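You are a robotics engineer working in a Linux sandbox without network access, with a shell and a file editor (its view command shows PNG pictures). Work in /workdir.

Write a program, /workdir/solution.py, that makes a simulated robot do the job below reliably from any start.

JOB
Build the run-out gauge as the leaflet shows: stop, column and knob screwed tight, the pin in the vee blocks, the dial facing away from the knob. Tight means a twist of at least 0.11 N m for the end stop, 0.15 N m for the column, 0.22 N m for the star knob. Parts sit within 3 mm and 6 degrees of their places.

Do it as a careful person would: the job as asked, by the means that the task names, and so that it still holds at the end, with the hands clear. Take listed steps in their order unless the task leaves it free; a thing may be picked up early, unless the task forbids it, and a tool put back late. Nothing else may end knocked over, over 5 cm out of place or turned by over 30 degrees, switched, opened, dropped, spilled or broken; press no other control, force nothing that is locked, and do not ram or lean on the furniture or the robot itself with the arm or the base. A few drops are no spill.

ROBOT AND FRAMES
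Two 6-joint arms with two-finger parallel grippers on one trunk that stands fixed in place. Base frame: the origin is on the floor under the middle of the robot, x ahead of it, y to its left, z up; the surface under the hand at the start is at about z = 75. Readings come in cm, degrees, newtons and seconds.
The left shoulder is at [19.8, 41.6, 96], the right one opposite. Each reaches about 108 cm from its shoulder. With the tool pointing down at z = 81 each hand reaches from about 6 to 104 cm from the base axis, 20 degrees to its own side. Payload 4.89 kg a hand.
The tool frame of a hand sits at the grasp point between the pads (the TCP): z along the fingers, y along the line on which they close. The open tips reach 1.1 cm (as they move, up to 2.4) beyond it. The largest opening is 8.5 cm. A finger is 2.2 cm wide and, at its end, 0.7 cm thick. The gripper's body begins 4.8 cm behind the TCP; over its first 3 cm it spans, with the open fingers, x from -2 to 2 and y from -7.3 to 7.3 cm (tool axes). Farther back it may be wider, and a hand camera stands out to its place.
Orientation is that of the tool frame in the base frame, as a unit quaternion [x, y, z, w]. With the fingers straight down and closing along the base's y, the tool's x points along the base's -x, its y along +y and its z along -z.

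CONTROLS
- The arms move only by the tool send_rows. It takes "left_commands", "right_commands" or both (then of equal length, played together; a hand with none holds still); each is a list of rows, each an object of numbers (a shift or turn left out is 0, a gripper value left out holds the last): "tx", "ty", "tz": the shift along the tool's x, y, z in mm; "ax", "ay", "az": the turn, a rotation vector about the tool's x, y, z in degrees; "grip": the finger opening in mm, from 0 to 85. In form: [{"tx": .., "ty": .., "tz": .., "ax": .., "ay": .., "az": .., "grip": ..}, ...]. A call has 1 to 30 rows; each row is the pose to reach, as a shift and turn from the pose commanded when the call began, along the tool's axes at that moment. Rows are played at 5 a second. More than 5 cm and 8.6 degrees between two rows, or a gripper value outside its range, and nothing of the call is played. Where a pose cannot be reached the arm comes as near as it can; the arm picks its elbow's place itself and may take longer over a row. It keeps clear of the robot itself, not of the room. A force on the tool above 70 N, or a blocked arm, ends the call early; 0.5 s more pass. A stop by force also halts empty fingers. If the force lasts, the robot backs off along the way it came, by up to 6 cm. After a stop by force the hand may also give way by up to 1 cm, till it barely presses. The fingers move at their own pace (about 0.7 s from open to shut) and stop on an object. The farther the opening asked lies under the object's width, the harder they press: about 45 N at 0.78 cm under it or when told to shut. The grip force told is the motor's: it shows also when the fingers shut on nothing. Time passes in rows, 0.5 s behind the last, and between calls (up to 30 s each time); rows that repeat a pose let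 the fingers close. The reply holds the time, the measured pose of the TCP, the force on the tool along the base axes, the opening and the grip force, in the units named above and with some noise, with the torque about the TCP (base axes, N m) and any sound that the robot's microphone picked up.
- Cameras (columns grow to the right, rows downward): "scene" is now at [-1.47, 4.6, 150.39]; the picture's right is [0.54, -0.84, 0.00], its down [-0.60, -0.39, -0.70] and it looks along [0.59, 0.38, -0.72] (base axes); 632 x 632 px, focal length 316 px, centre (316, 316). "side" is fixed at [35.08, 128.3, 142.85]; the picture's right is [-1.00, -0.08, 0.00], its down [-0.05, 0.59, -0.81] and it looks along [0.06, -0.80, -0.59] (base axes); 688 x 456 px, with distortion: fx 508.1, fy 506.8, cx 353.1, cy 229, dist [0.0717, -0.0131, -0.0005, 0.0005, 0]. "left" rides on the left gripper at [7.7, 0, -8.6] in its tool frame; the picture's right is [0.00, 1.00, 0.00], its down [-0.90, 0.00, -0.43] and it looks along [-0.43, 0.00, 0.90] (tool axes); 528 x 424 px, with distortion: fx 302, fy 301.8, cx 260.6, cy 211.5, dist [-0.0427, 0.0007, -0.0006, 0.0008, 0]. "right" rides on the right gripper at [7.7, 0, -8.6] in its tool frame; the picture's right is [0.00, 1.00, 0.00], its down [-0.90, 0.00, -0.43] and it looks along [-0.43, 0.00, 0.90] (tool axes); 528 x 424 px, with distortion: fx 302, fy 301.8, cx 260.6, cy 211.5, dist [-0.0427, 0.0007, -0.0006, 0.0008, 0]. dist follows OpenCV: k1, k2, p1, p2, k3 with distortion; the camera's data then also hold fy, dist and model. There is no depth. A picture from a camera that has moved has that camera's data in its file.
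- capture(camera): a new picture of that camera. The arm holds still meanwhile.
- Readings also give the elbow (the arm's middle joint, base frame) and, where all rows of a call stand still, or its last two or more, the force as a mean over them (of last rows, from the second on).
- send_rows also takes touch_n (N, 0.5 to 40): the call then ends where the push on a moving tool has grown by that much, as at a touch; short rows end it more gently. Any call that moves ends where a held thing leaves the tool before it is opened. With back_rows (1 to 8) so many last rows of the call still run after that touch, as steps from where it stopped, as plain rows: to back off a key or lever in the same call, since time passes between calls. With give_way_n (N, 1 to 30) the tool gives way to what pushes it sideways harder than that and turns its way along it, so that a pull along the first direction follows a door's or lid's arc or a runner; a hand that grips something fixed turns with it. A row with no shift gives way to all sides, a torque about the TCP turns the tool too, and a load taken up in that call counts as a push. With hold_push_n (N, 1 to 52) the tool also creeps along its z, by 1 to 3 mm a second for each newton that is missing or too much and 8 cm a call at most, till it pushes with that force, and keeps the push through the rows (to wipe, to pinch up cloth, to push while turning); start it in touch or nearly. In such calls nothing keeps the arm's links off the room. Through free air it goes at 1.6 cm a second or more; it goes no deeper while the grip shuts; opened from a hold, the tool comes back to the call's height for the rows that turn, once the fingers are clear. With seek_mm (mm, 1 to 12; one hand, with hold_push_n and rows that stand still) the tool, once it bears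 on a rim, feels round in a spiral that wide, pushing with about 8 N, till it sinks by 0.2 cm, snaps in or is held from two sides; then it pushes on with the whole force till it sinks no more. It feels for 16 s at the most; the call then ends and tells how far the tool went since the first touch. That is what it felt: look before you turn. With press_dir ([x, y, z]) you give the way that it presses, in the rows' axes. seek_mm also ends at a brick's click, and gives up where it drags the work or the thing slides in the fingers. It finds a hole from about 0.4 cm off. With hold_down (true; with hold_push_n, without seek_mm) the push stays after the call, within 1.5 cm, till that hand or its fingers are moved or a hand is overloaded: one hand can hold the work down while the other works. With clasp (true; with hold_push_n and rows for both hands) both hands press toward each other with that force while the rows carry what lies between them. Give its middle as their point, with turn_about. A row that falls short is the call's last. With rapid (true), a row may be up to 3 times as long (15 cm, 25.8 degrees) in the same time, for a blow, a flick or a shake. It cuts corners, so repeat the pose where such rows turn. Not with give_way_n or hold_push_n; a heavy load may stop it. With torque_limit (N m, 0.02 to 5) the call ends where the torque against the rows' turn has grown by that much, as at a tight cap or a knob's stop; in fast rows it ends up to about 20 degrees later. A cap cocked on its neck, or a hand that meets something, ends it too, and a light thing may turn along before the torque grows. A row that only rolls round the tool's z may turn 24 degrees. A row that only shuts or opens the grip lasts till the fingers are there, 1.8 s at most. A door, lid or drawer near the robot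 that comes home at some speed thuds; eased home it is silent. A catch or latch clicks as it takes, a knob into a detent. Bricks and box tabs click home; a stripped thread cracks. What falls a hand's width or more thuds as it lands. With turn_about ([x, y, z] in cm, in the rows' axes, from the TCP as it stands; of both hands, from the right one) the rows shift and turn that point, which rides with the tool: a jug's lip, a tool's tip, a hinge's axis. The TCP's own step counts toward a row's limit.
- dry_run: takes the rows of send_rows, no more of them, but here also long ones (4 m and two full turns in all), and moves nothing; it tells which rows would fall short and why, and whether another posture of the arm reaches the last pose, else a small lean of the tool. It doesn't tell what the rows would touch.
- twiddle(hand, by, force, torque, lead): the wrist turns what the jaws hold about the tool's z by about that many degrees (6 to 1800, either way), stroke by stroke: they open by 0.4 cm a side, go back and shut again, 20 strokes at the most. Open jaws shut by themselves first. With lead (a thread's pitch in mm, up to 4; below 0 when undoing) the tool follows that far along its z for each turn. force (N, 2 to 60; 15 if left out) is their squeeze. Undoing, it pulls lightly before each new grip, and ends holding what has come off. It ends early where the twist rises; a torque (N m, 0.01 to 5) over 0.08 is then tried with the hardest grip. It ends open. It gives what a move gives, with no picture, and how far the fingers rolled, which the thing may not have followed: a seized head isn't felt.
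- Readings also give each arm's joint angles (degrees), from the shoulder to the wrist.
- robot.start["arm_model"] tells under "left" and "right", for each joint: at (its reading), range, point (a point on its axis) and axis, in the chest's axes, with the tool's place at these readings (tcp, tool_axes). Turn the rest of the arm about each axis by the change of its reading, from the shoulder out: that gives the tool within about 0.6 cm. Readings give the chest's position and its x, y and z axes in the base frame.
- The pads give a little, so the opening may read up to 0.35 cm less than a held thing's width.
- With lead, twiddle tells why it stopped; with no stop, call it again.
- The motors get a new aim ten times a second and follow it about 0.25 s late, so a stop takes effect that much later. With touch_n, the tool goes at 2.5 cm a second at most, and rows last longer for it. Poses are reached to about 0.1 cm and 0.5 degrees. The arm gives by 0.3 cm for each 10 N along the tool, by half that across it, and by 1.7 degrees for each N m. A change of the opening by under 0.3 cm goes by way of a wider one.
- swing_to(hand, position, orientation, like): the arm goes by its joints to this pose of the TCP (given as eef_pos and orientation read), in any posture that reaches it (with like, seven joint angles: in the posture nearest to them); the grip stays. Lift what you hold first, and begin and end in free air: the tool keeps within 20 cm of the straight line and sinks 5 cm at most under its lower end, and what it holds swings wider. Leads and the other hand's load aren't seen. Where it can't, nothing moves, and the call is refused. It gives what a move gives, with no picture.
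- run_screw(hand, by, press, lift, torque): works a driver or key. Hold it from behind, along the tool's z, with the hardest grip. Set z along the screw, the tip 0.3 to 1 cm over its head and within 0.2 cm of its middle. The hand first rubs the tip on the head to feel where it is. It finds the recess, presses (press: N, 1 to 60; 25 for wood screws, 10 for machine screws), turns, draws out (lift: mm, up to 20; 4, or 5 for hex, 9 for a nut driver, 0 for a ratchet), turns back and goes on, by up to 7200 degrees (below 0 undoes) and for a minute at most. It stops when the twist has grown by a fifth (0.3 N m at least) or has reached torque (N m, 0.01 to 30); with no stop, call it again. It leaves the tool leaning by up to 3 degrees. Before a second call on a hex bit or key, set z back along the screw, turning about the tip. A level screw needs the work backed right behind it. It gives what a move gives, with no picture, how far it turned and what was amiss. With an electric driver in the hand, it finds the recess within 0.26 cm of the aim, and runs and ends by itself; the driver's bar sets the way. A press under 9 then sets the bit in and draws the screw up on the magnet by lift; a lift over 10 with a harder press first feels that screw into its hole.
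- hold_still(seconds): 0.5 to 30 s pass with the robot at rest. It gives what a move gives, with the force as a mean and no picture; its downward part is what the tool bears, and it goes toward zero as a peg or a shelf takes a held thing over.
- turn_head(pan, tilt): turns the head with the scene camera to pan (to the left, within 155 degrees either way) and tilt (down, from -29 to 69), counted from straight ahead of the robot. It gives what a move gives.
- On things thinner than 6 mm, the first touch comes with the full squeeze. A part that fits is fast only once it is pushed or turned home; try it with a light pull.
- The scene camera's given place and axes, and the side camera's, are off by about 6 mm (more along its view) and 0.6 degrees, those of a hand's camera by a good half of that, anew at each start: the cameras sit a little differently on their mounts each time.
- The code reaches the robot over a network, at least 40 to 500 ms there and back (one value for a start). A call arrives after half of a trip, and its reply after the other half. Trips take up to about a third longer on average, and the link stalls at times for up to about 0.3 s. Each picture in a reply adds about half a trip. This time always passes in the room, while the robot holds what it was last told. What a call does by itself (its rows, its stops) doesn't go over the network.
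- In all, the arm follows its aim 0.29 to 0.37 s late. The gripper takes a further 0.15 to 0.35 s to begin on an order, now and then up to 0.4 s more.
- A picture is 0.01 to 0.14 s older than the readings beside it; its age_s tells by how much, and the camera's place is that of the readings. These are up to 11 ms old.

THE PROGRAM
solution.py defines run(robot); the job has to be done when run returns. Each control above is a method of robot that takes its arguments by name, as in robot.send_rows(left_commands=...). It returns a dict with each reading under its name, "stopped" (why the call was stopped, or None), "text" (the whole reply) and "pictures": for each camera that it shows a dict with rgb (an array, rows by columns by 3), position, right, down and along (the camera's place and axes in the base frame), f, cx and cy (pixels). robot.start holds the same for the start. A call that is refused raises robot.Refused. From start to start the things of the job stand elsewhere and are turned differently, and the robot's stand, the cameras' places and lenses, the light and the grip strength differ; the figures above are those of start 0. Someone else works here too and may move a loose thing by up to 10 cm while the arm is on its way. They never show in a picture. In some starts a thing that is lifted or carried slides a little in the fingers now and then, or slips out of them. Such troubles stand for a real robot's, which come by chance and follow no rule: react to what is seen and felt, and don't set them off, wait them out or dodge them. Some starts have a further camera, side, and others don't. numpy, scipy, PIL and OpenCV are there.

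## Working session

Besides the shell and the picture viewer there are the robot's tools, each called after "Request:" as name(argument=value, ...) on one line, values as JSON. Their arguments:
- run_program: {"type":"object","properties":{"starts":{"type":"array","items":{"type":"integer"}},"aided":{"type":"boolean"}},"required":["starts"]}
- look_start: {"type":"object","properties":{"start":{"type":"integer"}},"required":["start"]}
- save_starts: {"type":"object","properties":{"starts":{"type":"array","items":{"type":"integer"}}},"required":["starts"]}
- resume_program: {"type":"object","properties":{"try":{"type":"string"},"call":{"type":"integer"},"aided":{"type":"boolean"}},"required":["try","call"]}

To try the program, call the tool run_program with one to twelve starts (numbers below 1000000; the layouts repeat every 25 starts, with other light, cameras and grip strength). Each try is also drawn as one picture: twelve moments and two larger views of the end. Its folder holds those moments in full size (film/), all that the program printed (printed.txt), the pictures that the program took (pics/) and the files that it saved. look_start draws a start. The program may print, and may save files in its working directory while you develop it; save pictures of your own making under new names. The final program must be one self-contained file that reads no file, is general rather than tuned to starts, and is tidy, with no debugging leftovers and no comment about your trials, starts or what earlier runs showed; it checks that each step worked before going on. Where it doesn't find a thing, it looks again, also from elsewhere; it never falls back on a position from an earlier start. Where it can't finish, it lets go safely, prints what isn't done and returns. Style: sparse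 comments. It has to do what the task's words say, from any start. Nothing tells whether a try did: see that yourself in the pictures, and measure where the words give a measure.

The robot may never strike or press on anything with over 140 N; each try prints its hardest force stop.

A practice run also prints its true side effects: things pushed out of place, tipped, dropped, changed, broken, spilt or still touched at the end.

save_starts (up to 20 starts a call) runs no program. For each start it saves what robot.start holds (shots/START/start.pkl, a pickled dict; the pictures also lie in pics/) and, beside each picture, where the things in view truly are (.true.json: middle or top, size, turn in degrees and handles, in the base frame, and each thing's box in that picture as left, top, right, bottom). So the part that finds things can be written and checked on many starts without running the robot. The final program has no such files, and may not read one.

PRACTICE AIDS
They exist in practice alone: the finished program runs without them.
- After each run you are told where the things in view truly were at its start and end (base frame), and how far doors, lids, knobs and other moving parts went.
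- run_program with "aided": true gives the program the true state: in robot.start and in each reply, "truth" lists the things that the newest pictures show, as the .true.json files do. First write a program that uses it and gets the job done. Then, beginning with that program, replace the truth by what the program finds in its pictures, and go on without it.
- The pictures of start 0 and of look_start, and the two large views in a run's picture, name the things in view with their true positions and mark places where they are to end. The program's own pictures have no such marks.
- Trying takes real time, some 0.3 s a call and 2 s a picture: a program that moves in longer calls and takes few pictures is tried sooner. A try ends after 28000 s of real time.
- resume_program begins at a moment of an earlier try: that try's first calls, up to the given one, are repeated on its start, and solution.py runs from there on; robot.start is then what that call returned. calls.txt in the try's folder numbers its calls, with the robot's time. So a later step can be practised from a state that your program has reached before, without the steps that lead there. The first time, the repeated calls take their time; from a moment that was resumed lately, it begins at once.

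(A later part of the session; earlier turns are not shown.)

View /workdir/pics/a.png

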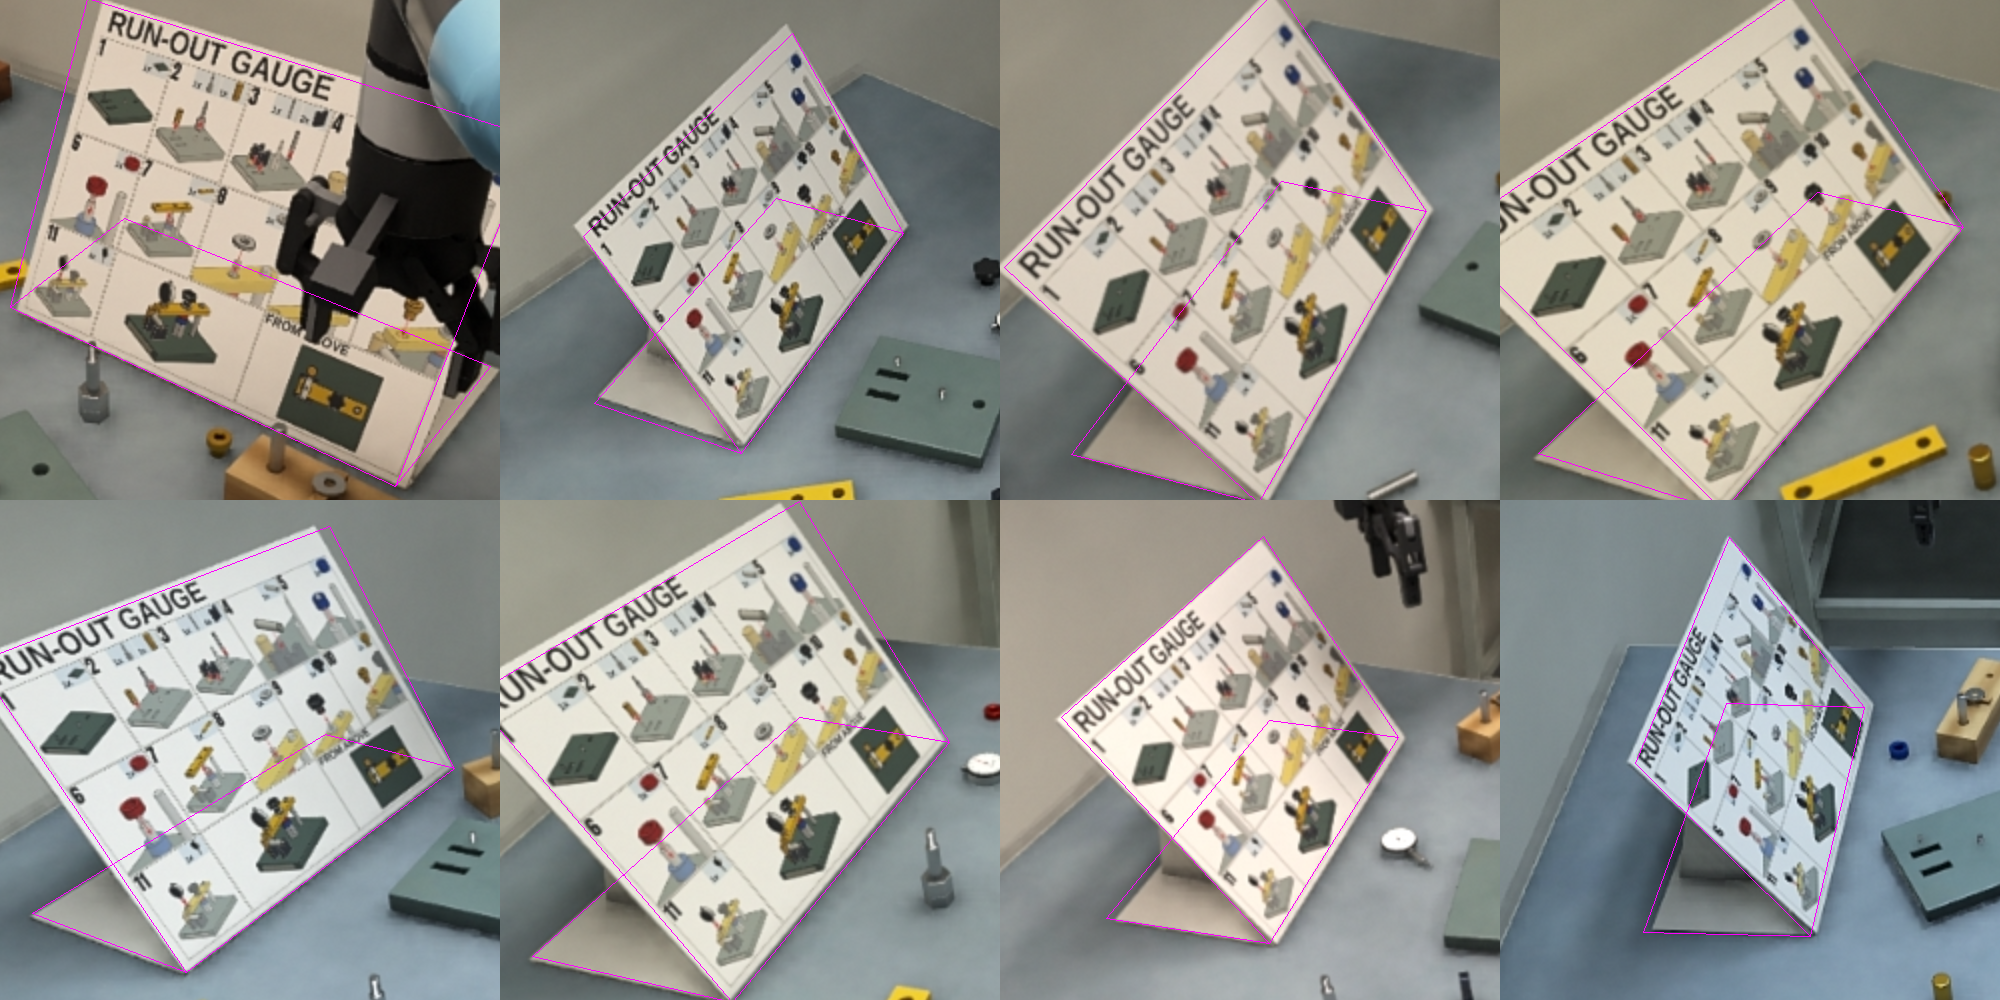

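```bash
cd /workdir && ls -la . dev runs && wc -l dev/*.py && cat dev/kin0.py
```

```text
.:
total 40
drwxr-xr-x  7 agent agent 4096 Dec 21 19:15 .
drwxr-xr-x 22 root  root  4096 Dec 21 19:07 ..
drwxr-xr-x  2 agent agent 4096 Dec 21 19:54 dev
drwxr-xr-x  2 agent agent 4096 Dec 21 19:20 pics
-rw-r--r--  1 agent agent 1377 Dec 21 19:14 plot_layouts.py
drwxr-xr-x  9 agent agent 4096 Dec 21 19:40 runs
drwxr-xr-x 27 agent agent 4096 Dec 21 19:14 shots
-rw-r--r--  1 agent agent 1794 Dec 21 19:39 solution.py
drwxr-xr-x  3 agent agent 4096 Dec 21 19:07 start0
-rw-r--r--  1 agent agent  285 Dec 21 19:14 tools_truth.py

dev:
total 60
drwxr-xr-x 2 agent agent 4096 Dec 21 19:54 .
drwxr-xr-x 7 agent agent 4096 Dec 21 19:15 ..
-rw-r--r-- 1 agent agent  278 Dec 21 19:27 cal5L.pkl
-rw-r--r-- 1 agent agent 4805 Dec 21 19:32 exp0.py
-rw-r--r-- 1 agent agent 4126 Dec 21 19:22 kin0.py
-rw-r--r-- 1 agent agent 1842 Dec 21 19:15 lib0.py
-rw-r--r-- 1 agent agent 1026 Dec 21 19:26 t_cal.py
-rw-r--r-- 1 agent agent 1873 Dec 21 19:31 t_geo.py
-rw-r--r-- 1 agent agent 1097 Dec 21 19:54 t_leaf.py
-rw-r--r-- 1 agent agent  690 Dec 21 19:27 t_side.py
-rw-r--r-- 1 agent agent 6630 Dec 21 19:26 vis0.py
-rw-r--r-- 1 agent agent 2137 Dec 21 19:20 vw.py

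runs:
total 36
drwxr-xr-x 9 agent agent 4096 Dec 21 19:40 .
drwxr-xr-x 7 agent agent 4096 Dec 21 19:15 ..
drwxr-xr-x 3 agent agent 4096 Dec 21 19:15 003_start5
drwxr-xr-x 4 agent agent 4096 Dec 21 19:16 004_start1
drwxr-xr-x 4 agent agent 4096 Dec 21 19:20 005_start5
drwxr-xr-x 4 agent agent 4096 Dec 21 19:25 006_start5
drwxr-xr-x 4 agent agent 4096 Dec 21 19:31 007_start5
drwxr-xr-x 4 agent agent 4096 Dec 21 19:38 008_start5
drwxr-xr-x 4 agent agent 4096 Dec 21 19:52 009_start5
   84 dev/exp0.py
   78 dev/kin0.py
   44 dev/lib0.py
   21 dev/t_cal.py
   29 dev/t_geo.py
   20 dev/t_leaf.py
   12 dev/t_side.py
  123 dev/vis0.py
   39 dev/vw.py
  450 total
import numpy as np, cv2, pickle
from scipy.spatial.transform import Rotation
UP=np.array([0.,0.,1.])
MIRROR=np.diag([1.,-1.,1.])
def rot(axis,deg): return Rotation.from_rotvec(np.asarray(axis,float)*np.radians(deg)).as_matrix()
def rz(deg): return rot(UP,deg)
def down(yaw=0.,pitch=0.): return rz(yaw)@rot([0,-1,0],pitch)@np.diag([-1.,1.,-1.])
ROOT=np.array([6.,-42.,96.]); UPPER,FORE,SIDE,WRIST,HAND=42.5,39.2,13.4,10.,24.2
LIM=np.array([[-170,170],[-95,112],[2,164],[-66,273],[-170,170],[-175,175.]])
def ik(h,p,R):
    p=np.asarray(p,float)
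    if h=='left': p,R=MIRROR@p,MIRROR@R@MIRROR
    t=R[:,2]; W=p-HAND*t-ROOT; r=np.hypot(W[0],W[1])
    if r<=SIDE+1: return None
    q0=np.arctan2(W[1],W[0])-np.arcsin(SIDE/r)
    u=np.array([np.cos(q0),np.sin(q0),0]); v=np.array([-u[1],u[0],0])
    w=np.cross(t,v); w/=np.linalg.norm(w)+1e-9
    a,b=(W-WRIST*w)@u,(W-WRIST*w)[2]
    c=(a*a+b*b-UPPER**2-FORE**2)/(2*UPPER*FORE)
    if abs(c)>1: return None
    q2=np.arccos(c); q1=np.arctan2(a,b)-np.arctan2(FORE*np.sin(q2),UPPER+FORE*c)
    phi=np.arctan2(-w[2],w@u)
    return np.degrees([q0,q1,q2,q1+q2-phi,np.pi/2-np.arcsin(t@v),np.arctan2(-R[:,0]@np.cross(t,w),-R[:,0]@w)])
def fk(h,q):
    q0,q1,q2,q3,q4,q5=np.radians(q)
    u=np.array([np.cos(q0),np.sin(q0),0]); v=np.array([-u[1],u[0],0]); phi=q1+q2-q3
    w=np.cos(phi)*u-np.sin(phi)*UP; d=-np.sin(phi)*u-np.cos(phi)*UP
    t=d*np.sin(q4)+v*np.cos(q4); x=-w*np.cos(q5)-np.cross(t,w)*np.sin(q5)
    p=ROOT+(UPPER*np.sin(q1)+FORE*np.sin(q1+q2))*u+(UPPER*np.cos(q1)+FORE*np.cos(q1+q2))*UP+SIDE*v+WRIST*w+HAND*t
    R=np.c_[x,np.cross(t,x),t]
    return (MIRROR@p,MIRROR@R@MIRROR) if h=='left' else (p,R)
class Bot:
    def __init__(s,robot): s.r=robot; s.last=robot.start
    def pose(s,h): return np.array(s.last[h+'_eef_pos']),Rotation.from_quat(s.last[h+'_orientation']).as_matrix()
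    def call(s,name,**k):
        r=getattr(s.r,name)(**k)
        if 'left_eef_pos' in r: s.last=r
        if r['stopped']: print('  stopped:',r['stopped'])
        return r
    def play(s,h,poses,grip=None,**k):
        p0,R0=s.pose(h)
        for i in range(0,len(poses),30):
            rows=[]
            for p,R in poses[i:i+30]:
                row=dict(zip(('tx','ty','tz','ax','ay','az'),map(float,np.r_[R0.T@(p-p0)*10,Rotation.from_matrix(R0.T@R).as_rotvec(degrees=True)])))
                if grip is not None: row['grip']=grip*10
                rows.append(row)
            r=s.call('send_rows',**{h+'_commands':rows},**k)
            if r['stopped']: break
            p0,R0=p,R
        return r
    def line(s,h,p,R=None,step=3.,pad=0,**k):
        p0,R0=s.pose(h); p=np.array(p,float)
        R=R0 if R is None else R
        w=Rotation.from_matrix(R0.T@R).as_rotvec(degrees=True)
        n=int(max(1,np.ceil(np.linalg.norm(p-p0)/step),np.ceil(np.linalg.norm(w)/8)))
        return s.play(h,[(p0+(p-p0)*f,R0@rot(w,f)) for f in list(np.arange(1,n+1)/n)+[1]*pad],**k)
    def joint(s,h,p,R,**k):
        qa=ik(h,*s.pose(h)); qb=ik(h,p,R)
        n=2
        while True:
            P=[fk(h,qa+(qb-qa)*f) for f in np.arange(n+1)/n]
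            if all(np.linalg.norm(a[0]-b[0])<4.5 and Rotation.from_matrix(a[1].T@b[1]).magnitude()<np.radians(8) for a,b in zip(P,P[1:])): break
            n+=1
        return s.play(h,P[1:],**k)
    def rel(s,h,rows,**k): return s.call('send_rows',**{h+'_commands':rows},**k)
    def grip(s,h,g): return s.rel(h,[{'grip':g*10}]*2)
    def snap(s,cam,name=None):
        p=s.call('capture',camera=cam)['pictures'][cam]
        if name: pickle.dump((p,{k:v for k,v in s.last.items() if k!='pictures'}),open(name+'.pkl','wb'))
        return p
    def aim(s,target,dist,yaw,elev):
        R=down(yaw,90-25.5-elev)
        return np.array(target)-R@np.array([-.43,0,.903])*dist-R@np.array([7.7,0,-8.6]),R
    def show(s,h,tag=''):
        L=s.last; print(tag,'t',L['t'],L[h+'_eef_pos'],L[h+'_orientation'],'F',L[h+'_ft_force'],'M',L[h+'_moment'],'gap',L[h+'_finger_gap'],L[h+'_gripper_force'])
    def extra(s):
        print('   text:',[l for l in s.last['text'].split('\n') if not l.startswith(('left','right','chest','head','t:','truth'))])
```

```bash
cd /workdir && cat dev/vis0.py
```

```text
import numpy as np, cv2
from scipy.spatial import ConvexHull
from scipy.spatial.transform import Rotation
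UP=np.array([0.,0.,1.])
def rot(axis,deg): return Rotation.from_rotvec(np.asarray(axis,float)*np.radians(deg)).as_matrix()
def rz(deg): return rot(UP,deg)
def unit(v): return v/(np.linalg.norm(v,axis=-1,keepdims=True)+1e-12)
def frame(p=(0,0,0),R=np.eye(3)):
    T=np.eye(4); T[:3,:3]=R; T[:3,3]=p; return T
def apply(T,P): return np.asarray(P,float)@T[:3,:3].T+T[:3,3]
inv=np.linalg.inv
def nudge(v): return frame(v[:3],rot(v[3:],1))
def box(x0,x1,y0,y1,z0,z1): return np.array([(x,y,z) for x in(x0,x1) for y in(y0,y1) for z in(z0,z1)],float)
def circle(r,z,x=0,y=0,n=28):
    a=np.arange(n)*2*np.pi/n
    return np.c_[x+r*np.cos(a),y+r*np.sin(a),np.full(n,z)]
def turned(r,z0,z1,bevel=0,x=0,y=0,n=28):
    rings=[(r-bevel,z0),(r,z0+bevel),(r,z1-bevel),(r-bevel,z1)] if bevel else [(r,z0),(r,z1)]
    return np.vstack([circle(a,z,x,y,n) for a,z in rings])
def oblong(x,y,w,l,z): return np.array([(x-w/2,y-l/2,z),(x+w/2,y-l/2,z),(x+w/2,y+l/2,z),(x-w/2,y+l/2,z)])
class Shape:
    def __init__(s,solids,marks=(),pitch=.2):
        s.solids=solids; s.planes=[]; E=[]
        for pts in solids:
            h=ConvexHull(pts); N=h.equations[:,:3]
            s.planes.append(np.unique(h.equations.round(5),axis=0))
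            for i,(tri,nb) in enumerate(zip(h.simplices,h.neighbors)):
                for k,j in enumerate(nb):
                    if j>i and N[i]@N[j]<.9999: E.append((*pts[np.delete(tri,k)],N[i],N[j],N[i]@N[j]<.55))
        for loop,n in marks: E+=[(a,b,n,n,True) for a,b in zip(loop,np.roll(loop,-1,0))]
        rows=[]
        for a,b,n1,n2,sharp in E:
            L=np.linalg.norm(b-a); m=max(1,round(L/pitch))
            rows+=[np.r_[a+(b-a)*(i+.5)/m,(b-a)/L,n1,n2,sharp,L/m/pitch] for i in range(m)]
        rows=np.array(rows)
        s.P,s.T,s.N1,s.N2=np.split(rows[:,:12],4,1); s.sharp=rows[:,12]>0; s.W=np.minimum(rows[:,13],1.5)
    def hides(s,P,eye,shrink=.03):
        out=np.zeros(len(P),bool)
        for pl in s.planes:
            a=P@pl[:,:3].T+pl[:,3]+shrink; b=pl[:,:3]@eye+pl[:,3]+shrink
            t=a/(a-b+1e-12)
            out|=~((a>0)&(b>0)).any(1)&(np.where(a>0,t,0).max(1)<np.where(b>0,t,1).min(1))
        return out
    def edges(s,eye):
        v=eye-s.P; f1=(s.N1*v).sum(1)>0; f2=(s.N2*v).sum(1)>0
        i=np.flatnonzero((f1^f2)|(s.sharp&f1))
        return i[~s.hides(s.P[i],eye)]
def tip_reach(gap): return 2.42-5.715*(1-np.sqrt(1-((gap-1.15)/11.43)**2))
def hand_solids(gap):
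    e,g=tip_reach(gap),gap/2; out=[]
    for s in(1,-1):
        out.append(np.r_[box(-1.1,1.1,s*g,s*(g+.7),e-3.8,e),box(-.9,.9,s*g,s*(g+1.35),e-3.8,e-.6)])
        out.append(np.r_[box(-1.4,1.4,s*g,s*(g+1.4),e-3.8,e-3.7),box(-1.7,1.7,s*(g-.1),s*(g+3.3),e-5,e-4.3),box(-2,2,s*.6,s*(6.4+.23*g),-9.5,-6.9-.3*g)])
    out.append(box(-2,2,-3,3,-9,-4.8))
    return out
class View:
    def __init__(s,pic,gap=None,tool=None,mount=np.eye(4)):
        s.rgb=pic['rgb']; s.h,s.w=s.rgb.shape[:2]
        s.img=cv2.GaussianBlur(s.rgb.astype(np.float32),(0,0),.7)
        s.f=np.array([pic['f'],pic.get('fy',pic['f'])]); s.c=np.array([pic['cx'],pic['cy']])-.5
        s.k=np.array(pic.get('dist',np.zeros(5)),float)
        s.given=frame(pic['position'],np.c_[pic['right'],pic['down'],pic['along']])
        s.tool=tool; s.mount(mount)
        s.free=np.ones((s.h,s.w),np.uint8)
        if gap is not None:
            for pts in hand_solids(gap):
                pts=pts.copy(); pts[:,2]=np.maximum(pts[:,2],-8)
                cv2.fillConvexPoly(s.free,cv2.convexHull(s.project(apply(tool,pts)).clip(-900,1500).astype(np.int32)),0)
            s.free=cv2.erode(s.free,np.ones((9,9),np.uint8))
        s.free[:3]=s.free[-3:]=0; s.free[:,:3]=s.free[:,-3:]=0
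    def mount(s,M): s.T=s.given@M; s.eye=s.T[:3,3]
    def project(s,P):
        d=(P-s.eye)@s.T[:3,:3]; xy=d[...,:2]/np.maximum(d[...,2:],.5)
        x,y=xy[...,0],xy[...,1]; r2=np.minimum(x*x+y*y,3); k=s.k
        g=1+r2*(k[0]+r2*(k[1]+r2*k[4]))
        return np.stack([x*g+2*k[2]*x*y+k[3]*(r2+2*x*x),y*g+k[2]*(r2+2*y*y)+2*k[3]*x*y],-1)*s.f+s.c
    def sees(s,uv):
        u=np.rint(uv).astype(int)
        return s.free[u[...,1].clip(0,s.h-1),u[...,0].clip(0,s.w-1)]>0
    def outline(s,shape,T):
        i=shape.edges(apply(inv(T),s.eye)); P=apply(T,shape.P[i]); uv=s.project(P)
        t=s.project(P+.02*shape.T[i]@T[:3,:3].T)-uv
        ok=s.sees(uv); t=unit(t)
        return i[ok],uv[ok],np.c_[-t[ok,1],t[ok,0]]
    def snap(s,uv,n,reach):
        d=np.arange(-reach-1,reach+1.01,.5)
        q=(uv[:,None]+n[:,None]*d[:,None]).astype(np.float32)
        prof=cv2.remap(s.img,q[...,0],q[...,1],cv2.INTER_LINEAR)
        g=np.linalg.norm(prof[:,2:]-prof[:,:-2],axis=2); d=d[1:-1]
        mid=g[:,1:-1]; peak=(mid>=g[:,:-2])&(mid>=g[:,2:])
        j=(peak*np.sqrt(mid)*np.exp(-.5*(d[1:-1]/reach*1.3)**2)).argmax(1); r=np.arange(len(j))
        a,b,c=g[r,j],g[r,j+1],g[r,j+2]
        return d[j+1]+.25*(a-c)/np.minimum(a-2*b+c,-1e-3),peak[r,j]*np.clip((b-2)/14,0,1)
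def fit(views,place,sigma,reaches=(6,4,3,2,2),x=None):
    """place(x) sets cameras and returns [(shape, pose per view)]"""
    sigma=np.array(sigma,float); x=np.zeros(len(sigma)) if x is None else np.array(x,float)
    for reach in reaches:
        obs=[]
        for k,(v,shape,T) in enumerate(place(x)):
            i,uv,n=v.outline(shape,T)
            if len(i):
                d,w=v.snap(uv,n,reach); obs.append((k,i,uv+n*d[:,None],n,w*shape.W[i]))
        def res(x):
            S=place(x)
            return np.concatenate([((S[k][0].project(apply(S[k][2],S[k][1].P[i]))-q)*n).sum(1) for k,i,q,n,w in obs])
        w0=np.concatenate([o[4] for o in obs]); r0=res(x)
        J=np.array([(res(x+e*1e-3)-r0)/1e-3 for e in np.eye(len(x))]).T; dx=0*x
        for it in range(6):
            r=r0+J@dx; w=w0/(1+(r/max(.5,reach*.6**(it+1)))**2)
            dx=np.linalg.solve(J.T@(J*w[:,None])+np.diag(1/sigma**2),-J.T@(w*r0)-x/sigma**2)
        x=x+dx
    r=res(x)
    return x,r,w0
def draw(v,shape,T,scale=3,pad=15):
    i,uv,n=v.outline(shape,T)
    lo=np.maximum(uv.min(0).astype(int)-pad,0); hi=uv.max(0).astype(int)+pad
    im=cv2.resize(v.rgb[lo[1]:hi[1],lo[0]:hi[0]],None,fx=scale,fy=scale,interpolation=cv2.INTER_CUBIC)
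    for p in (uv-lo+.5)*scale-.5: cv2.circle(im,(int(round(p[0])),int(round(p[1]))),1 if scale>3 else 0,(255,0,255),-1)
    return im[::-1,::-1]
import pickle
def pview(f,h,mount=np.eye(4)):
    p,L=pickle.load(open(f,'rb'))
    return View(p,L[h+'_finger_gap'],frame(L[h+'_eef_pos'],Rotation.from_quat(L[h+'_orientation']).as_matrix()),mount)
```

```bash
cd /workdir && cat dev/exp0.py dev/vw.py tools_truth.py solution.py
```

```text
exec(open('/workdir/dev/kin0.py').read())
exec(open('/workdir/dev/vis0.py').read())
np.set_printoptions(suppress=True,precision=2,linewidth=150)
DECK=2.5
def disc_y(r,y0,y1,z,bevel=0): return turned(r,y0,y1,bevel)[:,[0,2,1]]+[0,0,z]
def lobes(): 
    return [np.r_[turned(.5,1.5,2.7,.1,0,1.35,12),turned(.5,1.5,2.7,.1,0,-1.35,12),box(-1.05,1.05,-.01,.01,1.55,2.65)]@rz(a).T for a in(0,60,120)]
MARKS=Shape([box(-7.4,7.4,-8.4,8.4,.2,DECK)],[(l,UP) for l in (circle(.71,DECK,0,6.0),oblong(1.7,-4.8,1.26,3.86,DECK),oblong(-1.7,-4.8,1.26,3.86,DECK))],.12)
MARKS.sharp&=(np.abs(MARKS.P[:,:2])<[7,8]).all(1); MARKS.N1[~MARKS.sharp]=MARKS.N2[~MARKS.sharp]=UP
def vee(s): return np.array([(x,s*y,z) for x in(-.5,.5) for y,z in((0,0),(1.8,0),(1.8,4.2),(.8,4.2),(0,3.4))])
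SH={'end stop':Shape([turned(1,0,4.2,.1)]),
 'column':Shape([turned(1.386,0,3.2,n=6)@rz(30).T,turned(.6,3.1,6.6,.08,n=16),turned(.38,6.5,8.3,.08,n=12)]),
 'vee block':Shape([vee(1),vee(-1),box(-.5,.5,-1.7,1.7,0,3.4)*[1,1,1]]),
 'guide rod':Shape([turned(.6,0,8.5,.1,n=20)]),
 'setting pin':Shape([disc_y(.6,-2.4,2.4,.6,.05)]),
 'thick spacer':Shape([turned(1.24,0,1.4)],[(circle(.7,1.4),UP)]),
 'thin spacer':Shape([turned(1.24,0,1.)],[(circle(.7,1.),UP)]),
 'washer':Shape([turned(1.28,0,.4)],[(circle(.5,.4),UP)]),
 'gauge arm':Shape([box(-1.5,1.5,-7,7,0,1.2)],[(circle(r,1.2,0,y),UP) for r,y in((.7,5.4),(.66,1.1),(.76,-5.4))]),
 'stem bush':Shape([turned(1.1,1.2,2.),turned(.69,0,1.3,.08,n=20)],[(circle(.54,2.),UP)]),
 'star knob':Shape(lobes()+[turned(.85,0,1.6,n=20)]),
 'dial indicator':Shape([turned(2.2,0,1.6),disc_y(.4,-4.9,-2,.8),disc_y(.2,-6.3,-4.8,.8),disc_y(.3,2,2.8,.8)])}
class X(Bot):
    M={'left':np.eye(4),'right':np.eye(4)}
    def view(s,h,name=None):
        s.call('hold_still',seconds=.5); p=s.snap(h,name)
        return View(p,s.last[h+'_finger_gap'],frame(*s.pose(h)),s.M[h])
    def hop(s,h,p,R,z=93,**k):
        p0,R0=s.pose(h)
        if p0[2]<z-.5: s.line(h,[p0[0],p0[1],z])
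        s.joint(h,np.r_[p[:2],max(z,p[2])],R,**k); s.line(h,p,R)
    def exact(s,h,p,R,tol=.04):
        for i in range(6):
            s.line(h,p,R,pad=1); e=s.pose(h)[0]-p
            if np.hypot(*e[:2])<tol: break
        print('   exact',i,e)
    def calib(s,h,T0):
        V=[]
        for k,(y,yaw,el,d) in enumerate([(-4,0,64.5,17),(3,-90,64.5,19),(-4,-160,64.5,17),(3,90,64.5,19),(-4,80,64.5,16),(0,40,45,20),(0,-70,45,20),(-2,-10,85,18)]):
            s.joint(h,*s.aim(apply(T0,[0,y,DECK]),d,yaw,el)); V.append(s.view(h,'cal%s%d'%(h,k)))
        def place(x):
            M=nudge(x[4:]); T=T0@nudge(np.r_[x[:3],0,0,x[3]])
            for v in V: v.mount(M)
            return [(v,MARKS,T) for v in V]
        x,r,w=fit(V,place,[1,1,1,3,.4,.4,.4,.5,.5,.5],(12,8,6,4,3,2,2)); print('cal',x,np.median(np.abs(r)))
        s.M[h]=nudge(x[4:]); return place(x)[0][2]
    def locate(s,h,t,yaws=(-45,45),z=None,off=(0,0,0)):
        T0=frame(np.r_[t['centre'][:2],t['foot_top_z'][0]],rz(t['yaw']))@frame(off); V=[]
        for k,yaw in enumerate(yaws):
            p,R=s.aim(t['centre'],21,yaw,64.5)
            if k==0: s.hop(h,p,R,grip=8.5)
            else: s.joint(h,p,R)
            V.append(s.view(h))
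        pl=lambda x:[(v,SH[t['name']],T0@nudge(np.r_[x[:2],0,0,0,x[2]])) for v in V]
        x,r,w=fit(V,pl,[1,1,3],(4,3,2,2)); print(t['name'],'fit',x,np.median(np.abs(r)))
        cv2.imwrite('fit_%s.png'%t['name'].replace(' ','_'),np.ascontiguousarray(draw(*pl(x)[0],scale=4)[:,:,::-1]))
        return pl(x)[0][2]
    def pick(s,h,T,tip,width,yaw,off=(0,0)):
        p=apply(T,[*off,tip+tip_reach(width)]); R=down(yaw)
        s.hop(h,p+[0,0,6],R,z=88,grip=width+1.4); s.line(h,p+[0,0,.5],R); s.exact(h,p,R)
        s.grip(h,0); s.show(h,'grip'); G=inv(frame(*s.pose(h)))@T
        s.line(h,p+[0,0,10],R); s.show(h,'lifted')
        return G
    def say(s,h,tag): s.show(h,tag); s.extra()
def tr(robot):
    T={}
    for t in robot.start['truth']: T.setdefault(t['name'],[]).append(t)
    return T
def state(b):
    M,B,T=pickle.load(open('/workdir/runs/007_start5/state.pkl','rb'))
    V=[pview(f'/workdir/runs/007_start5/calleft{k}.pkl','left') for k in range(8)]; T0=B.copy(); T0[2,3]=75
    def place(x):
        M=nudge(x[4:]); T=T0@nudge(np.r_[x[:3],0,0,x[3]])
        for v in V: v.mount(M)
        return [(v,MARKS,T) for v in V]
    x,r,w=fit(V,place,[1,1,1,3,.4,.4,.4,.5,.5,.5],(12,8,6,4,3,2,2)); print('cal',x,np.median(np.abs(r)))
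    b.M['left']=nudge(x[4:]); return place(x)[0][2],T
def yaw_of(T): return np.degrees(np.arctan2(T[1,0],T[0,0]))
def put(b,h,B,G,xyz,R,name,hover,drop,z=92):
    p=apply(B,xyz)-R@G[:3,3]
    b.hop(h,p+[0,0,hover+1],R,z=z); b.exact(h,p+[0,0,hover],R); b.view(h,'over_'+name)
    print('goal tcp',p)
    b.line(h,p+[0,0,drop],R,step=.1,touch_n=4); b.say(h,'touch')
    return p
import numpy as np, cv2, pickle, glob, json
def load(f):
    if f.endswith('.pkl'):
        d=pickle.load(open(f,'rb')); return d[0] if isinstance(d,tuple) else d
    p=json.load(open(f[:-4]+'.json')); p={k:(np.array(v) if isinstance(v,list) else v) for k,v in p.items()}
    p['rgb']=cv2.imread(f)[:,:,::-1].copy(); return p
def proj(p,P):
    P=np.asarray(P,float); d=P-p['position']
    z=d@p['along']; x=d@p['right']/z; y=d@p['down']/z
    k=p.get('dist',np.zeros(5)); r2=x*x+y*y; g=1+k[0]*r2+k[1]*r2**2+k[4]*r2**3
    xd=x*g+2*k[2]*x*y+k[3]*(r2+2*x*x); yd=y*g+k[2]*(r2+2*y*y)+2*k[3]*x*y
    return np.stack([p['f']*xd+p['cx'],p.get('fy',p['f'])*yd+p['cy']],-1)
def ortho(p,c,half,res,yaw=0):
    n=int(2*half/res); u=(np.arange(n)-n/2+.5)*res
    a=np.radians(yaw); ex=np.array([np.cos(a),np.sin(a),0]); ey=np.array([-np.sin(a),np.cos(a),0])
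    P=np.array(c)+u[None,:,None]*ex-u[:,None,None]*ey
    uv=proj(p,P).astype(np.float32)
    return cv2.remap(p['rgb'],uv[...,0],uv[...,1],cv2.INTER_CUBIC)
def sheet(ims,cols,out,labels=None):
    h=max(i.shape[0] for i in ims); w=max(i.shape[1] for i in ims)
    W=np.zeros((h*((len(ims)+cols-1)//cols),w*cols,3),np.uint8)
    for k,i in enumerate(ims):
        y,x=h*(k//cols),w*(k%cols); W[y:y+i.shape[0],x:x+i.shape[1]]=i
        if labels: cv2.putText(W,str(labels[k]),(x+3,y+14),0,.45,(255,0,255),1)
    cv2.imwrite(out,W[:,:,::-1])
def grid(im,half,res,step=1.0):
    im=im.copy(); n=im.shape[0]
    for k in np.arange(-np.floor(half/step),np.floor(half/step)+1):
        q=int(round(n/2+k*step/res-.5))
        ov=im.copy(); c=(255,0,255) if k==0 else (0,255,255)
        cv2.line(ov,(q,0),(q,n),c,1); cv2.line(ov,(0,q),(n,q),c,1)
        im=cv2.addWeighted(ov,.35,im,.65,0)
    return im
def vplane(p,c,halfw,halfh,res):
    d=np.array(c)-p['position']; d[2]=0; d/=np.linalg.norm(d); ex=np.array([d[1],-d[0],0])
    n=int(2*halfh/res); m=int(2*halfw/res)
    P=np.array(c)+((np.arange(m)-m/2+.5)*res)[None,:,None]*ex-((np.arange(n)-n/2+.5)*res)[:,None,None]*np.array([0,0,1.])
    uv=proj(p,P).astype(np.float32)
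    return cv2.remap(p['rgb'],uv[...,0],uv[...,1],cv2.INTER_CUBIC)
import json,glob,pickle
def truth(s):
    out=[]
    for f in sorted(glob.glob(f'/workdir/shots/{s}/pics/*.true.json')):
        for t in json.load(open(f))['things']:
            if not any(o['name']==t['name'] and o['centre']==t['centre'] for o in out): out.append(t)
    return out
exec(open('/workdir/dev/exp0.py').read())
def near(y,ref=0,per=180): return (y-ref+per/2)%per-per/2+ref
def run(robot):
    b=X(robot); h='left'; B,T=state(b); by=yaw_of(B)
    def leave(g,name): b.grip(h,g); b.view(h,'end_'+name); b.line(h,b.pose(h)[0]+[0,0,8])
    P=b.locate(h,T['setting pin'][0],(-60,30))
    G=b.pick(h,P,.15,1.2,near(yaw_of(P)+90)); b.view(h,'held_pin')
    put(b,h,B,G,[0,-4.8,4.95],down(by),'pin',.8,-.6,z=92); leave(2.,'pin')
    for n,z in (('thick spacer',5.7),('thin spacer',7.1)):
        P=b.locate(h,T[n][0],(-80,-10))
        G=b.pick(h,P,.2,2.48,-50); b.view(h,'held_'+n[:4])
        put(b,h,B,G,[0,1.7,z],down(by+90),n[:4],11.1-z,-.5,z=94); leave(3.4,n[:4])
    P=b.locate(h,T['gauge arm'][0],(-60,30))
    G=b.pick(h,P,.2,3.,near(yaw_of(P)+90),off=(0,-1.2)); b.view(h,'held_arm')
    R=B[:3,:3]@G[:3,:3].T
    put(b,h,B,G,[0,.6,8.1],R,'arm',3.,-.5,z=94); leave(4,'arm')
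    t=T['washer'][0]; P=b.locate(h,t,(-80,-10))
    G=b.pick(h,P,-.1,2.56,near(t['yaw']+90)); b.view(h,'held_washer')
    put(b,h,B,G,[0,1.7,9.3],down(by+90),'washer',1.8,-.5,z=94); leave(3.4,'washer')
    P=b.locate(h,T['star knob'][0],(-80,-10))
    G=b.pick(h,P,1.2,3.3,near(yaw_of(P)+90,-50,60)); b.view(h,'held_knob')
    put(b,h,B,G,[0,1.7,9.7],down(by+90),'knob',1.5,.2,z=94)
    b.rel(h,[{}]*3,hold_push_n=8,seek_mm=4); b.say(h,'seek')
    for i in range(4):
        r=b.call('twiddle',hand=h,by=1800,lead=1.25,torque=.3); b.say(h,'twiddle')
        if r['stopped']: break
    leave(5,'knob')
    P=b.locate(h,T['stem bush'][0],(-80,-10))
    G=b.pick(h,P,1.3,2.2,-50); b.view(h,'held_bush')
    put(b,h,B,G,[0,-4.8,8.1],down(by+90),'bush',1.6,-.5,z=94); leave(3.2,'bush')
    P=b.locate(h,T['dial indicator'][0],(-80,-10),off=(0,1.75,0))
    pickle.dump(P,open('dial.pkl','wb'))
```

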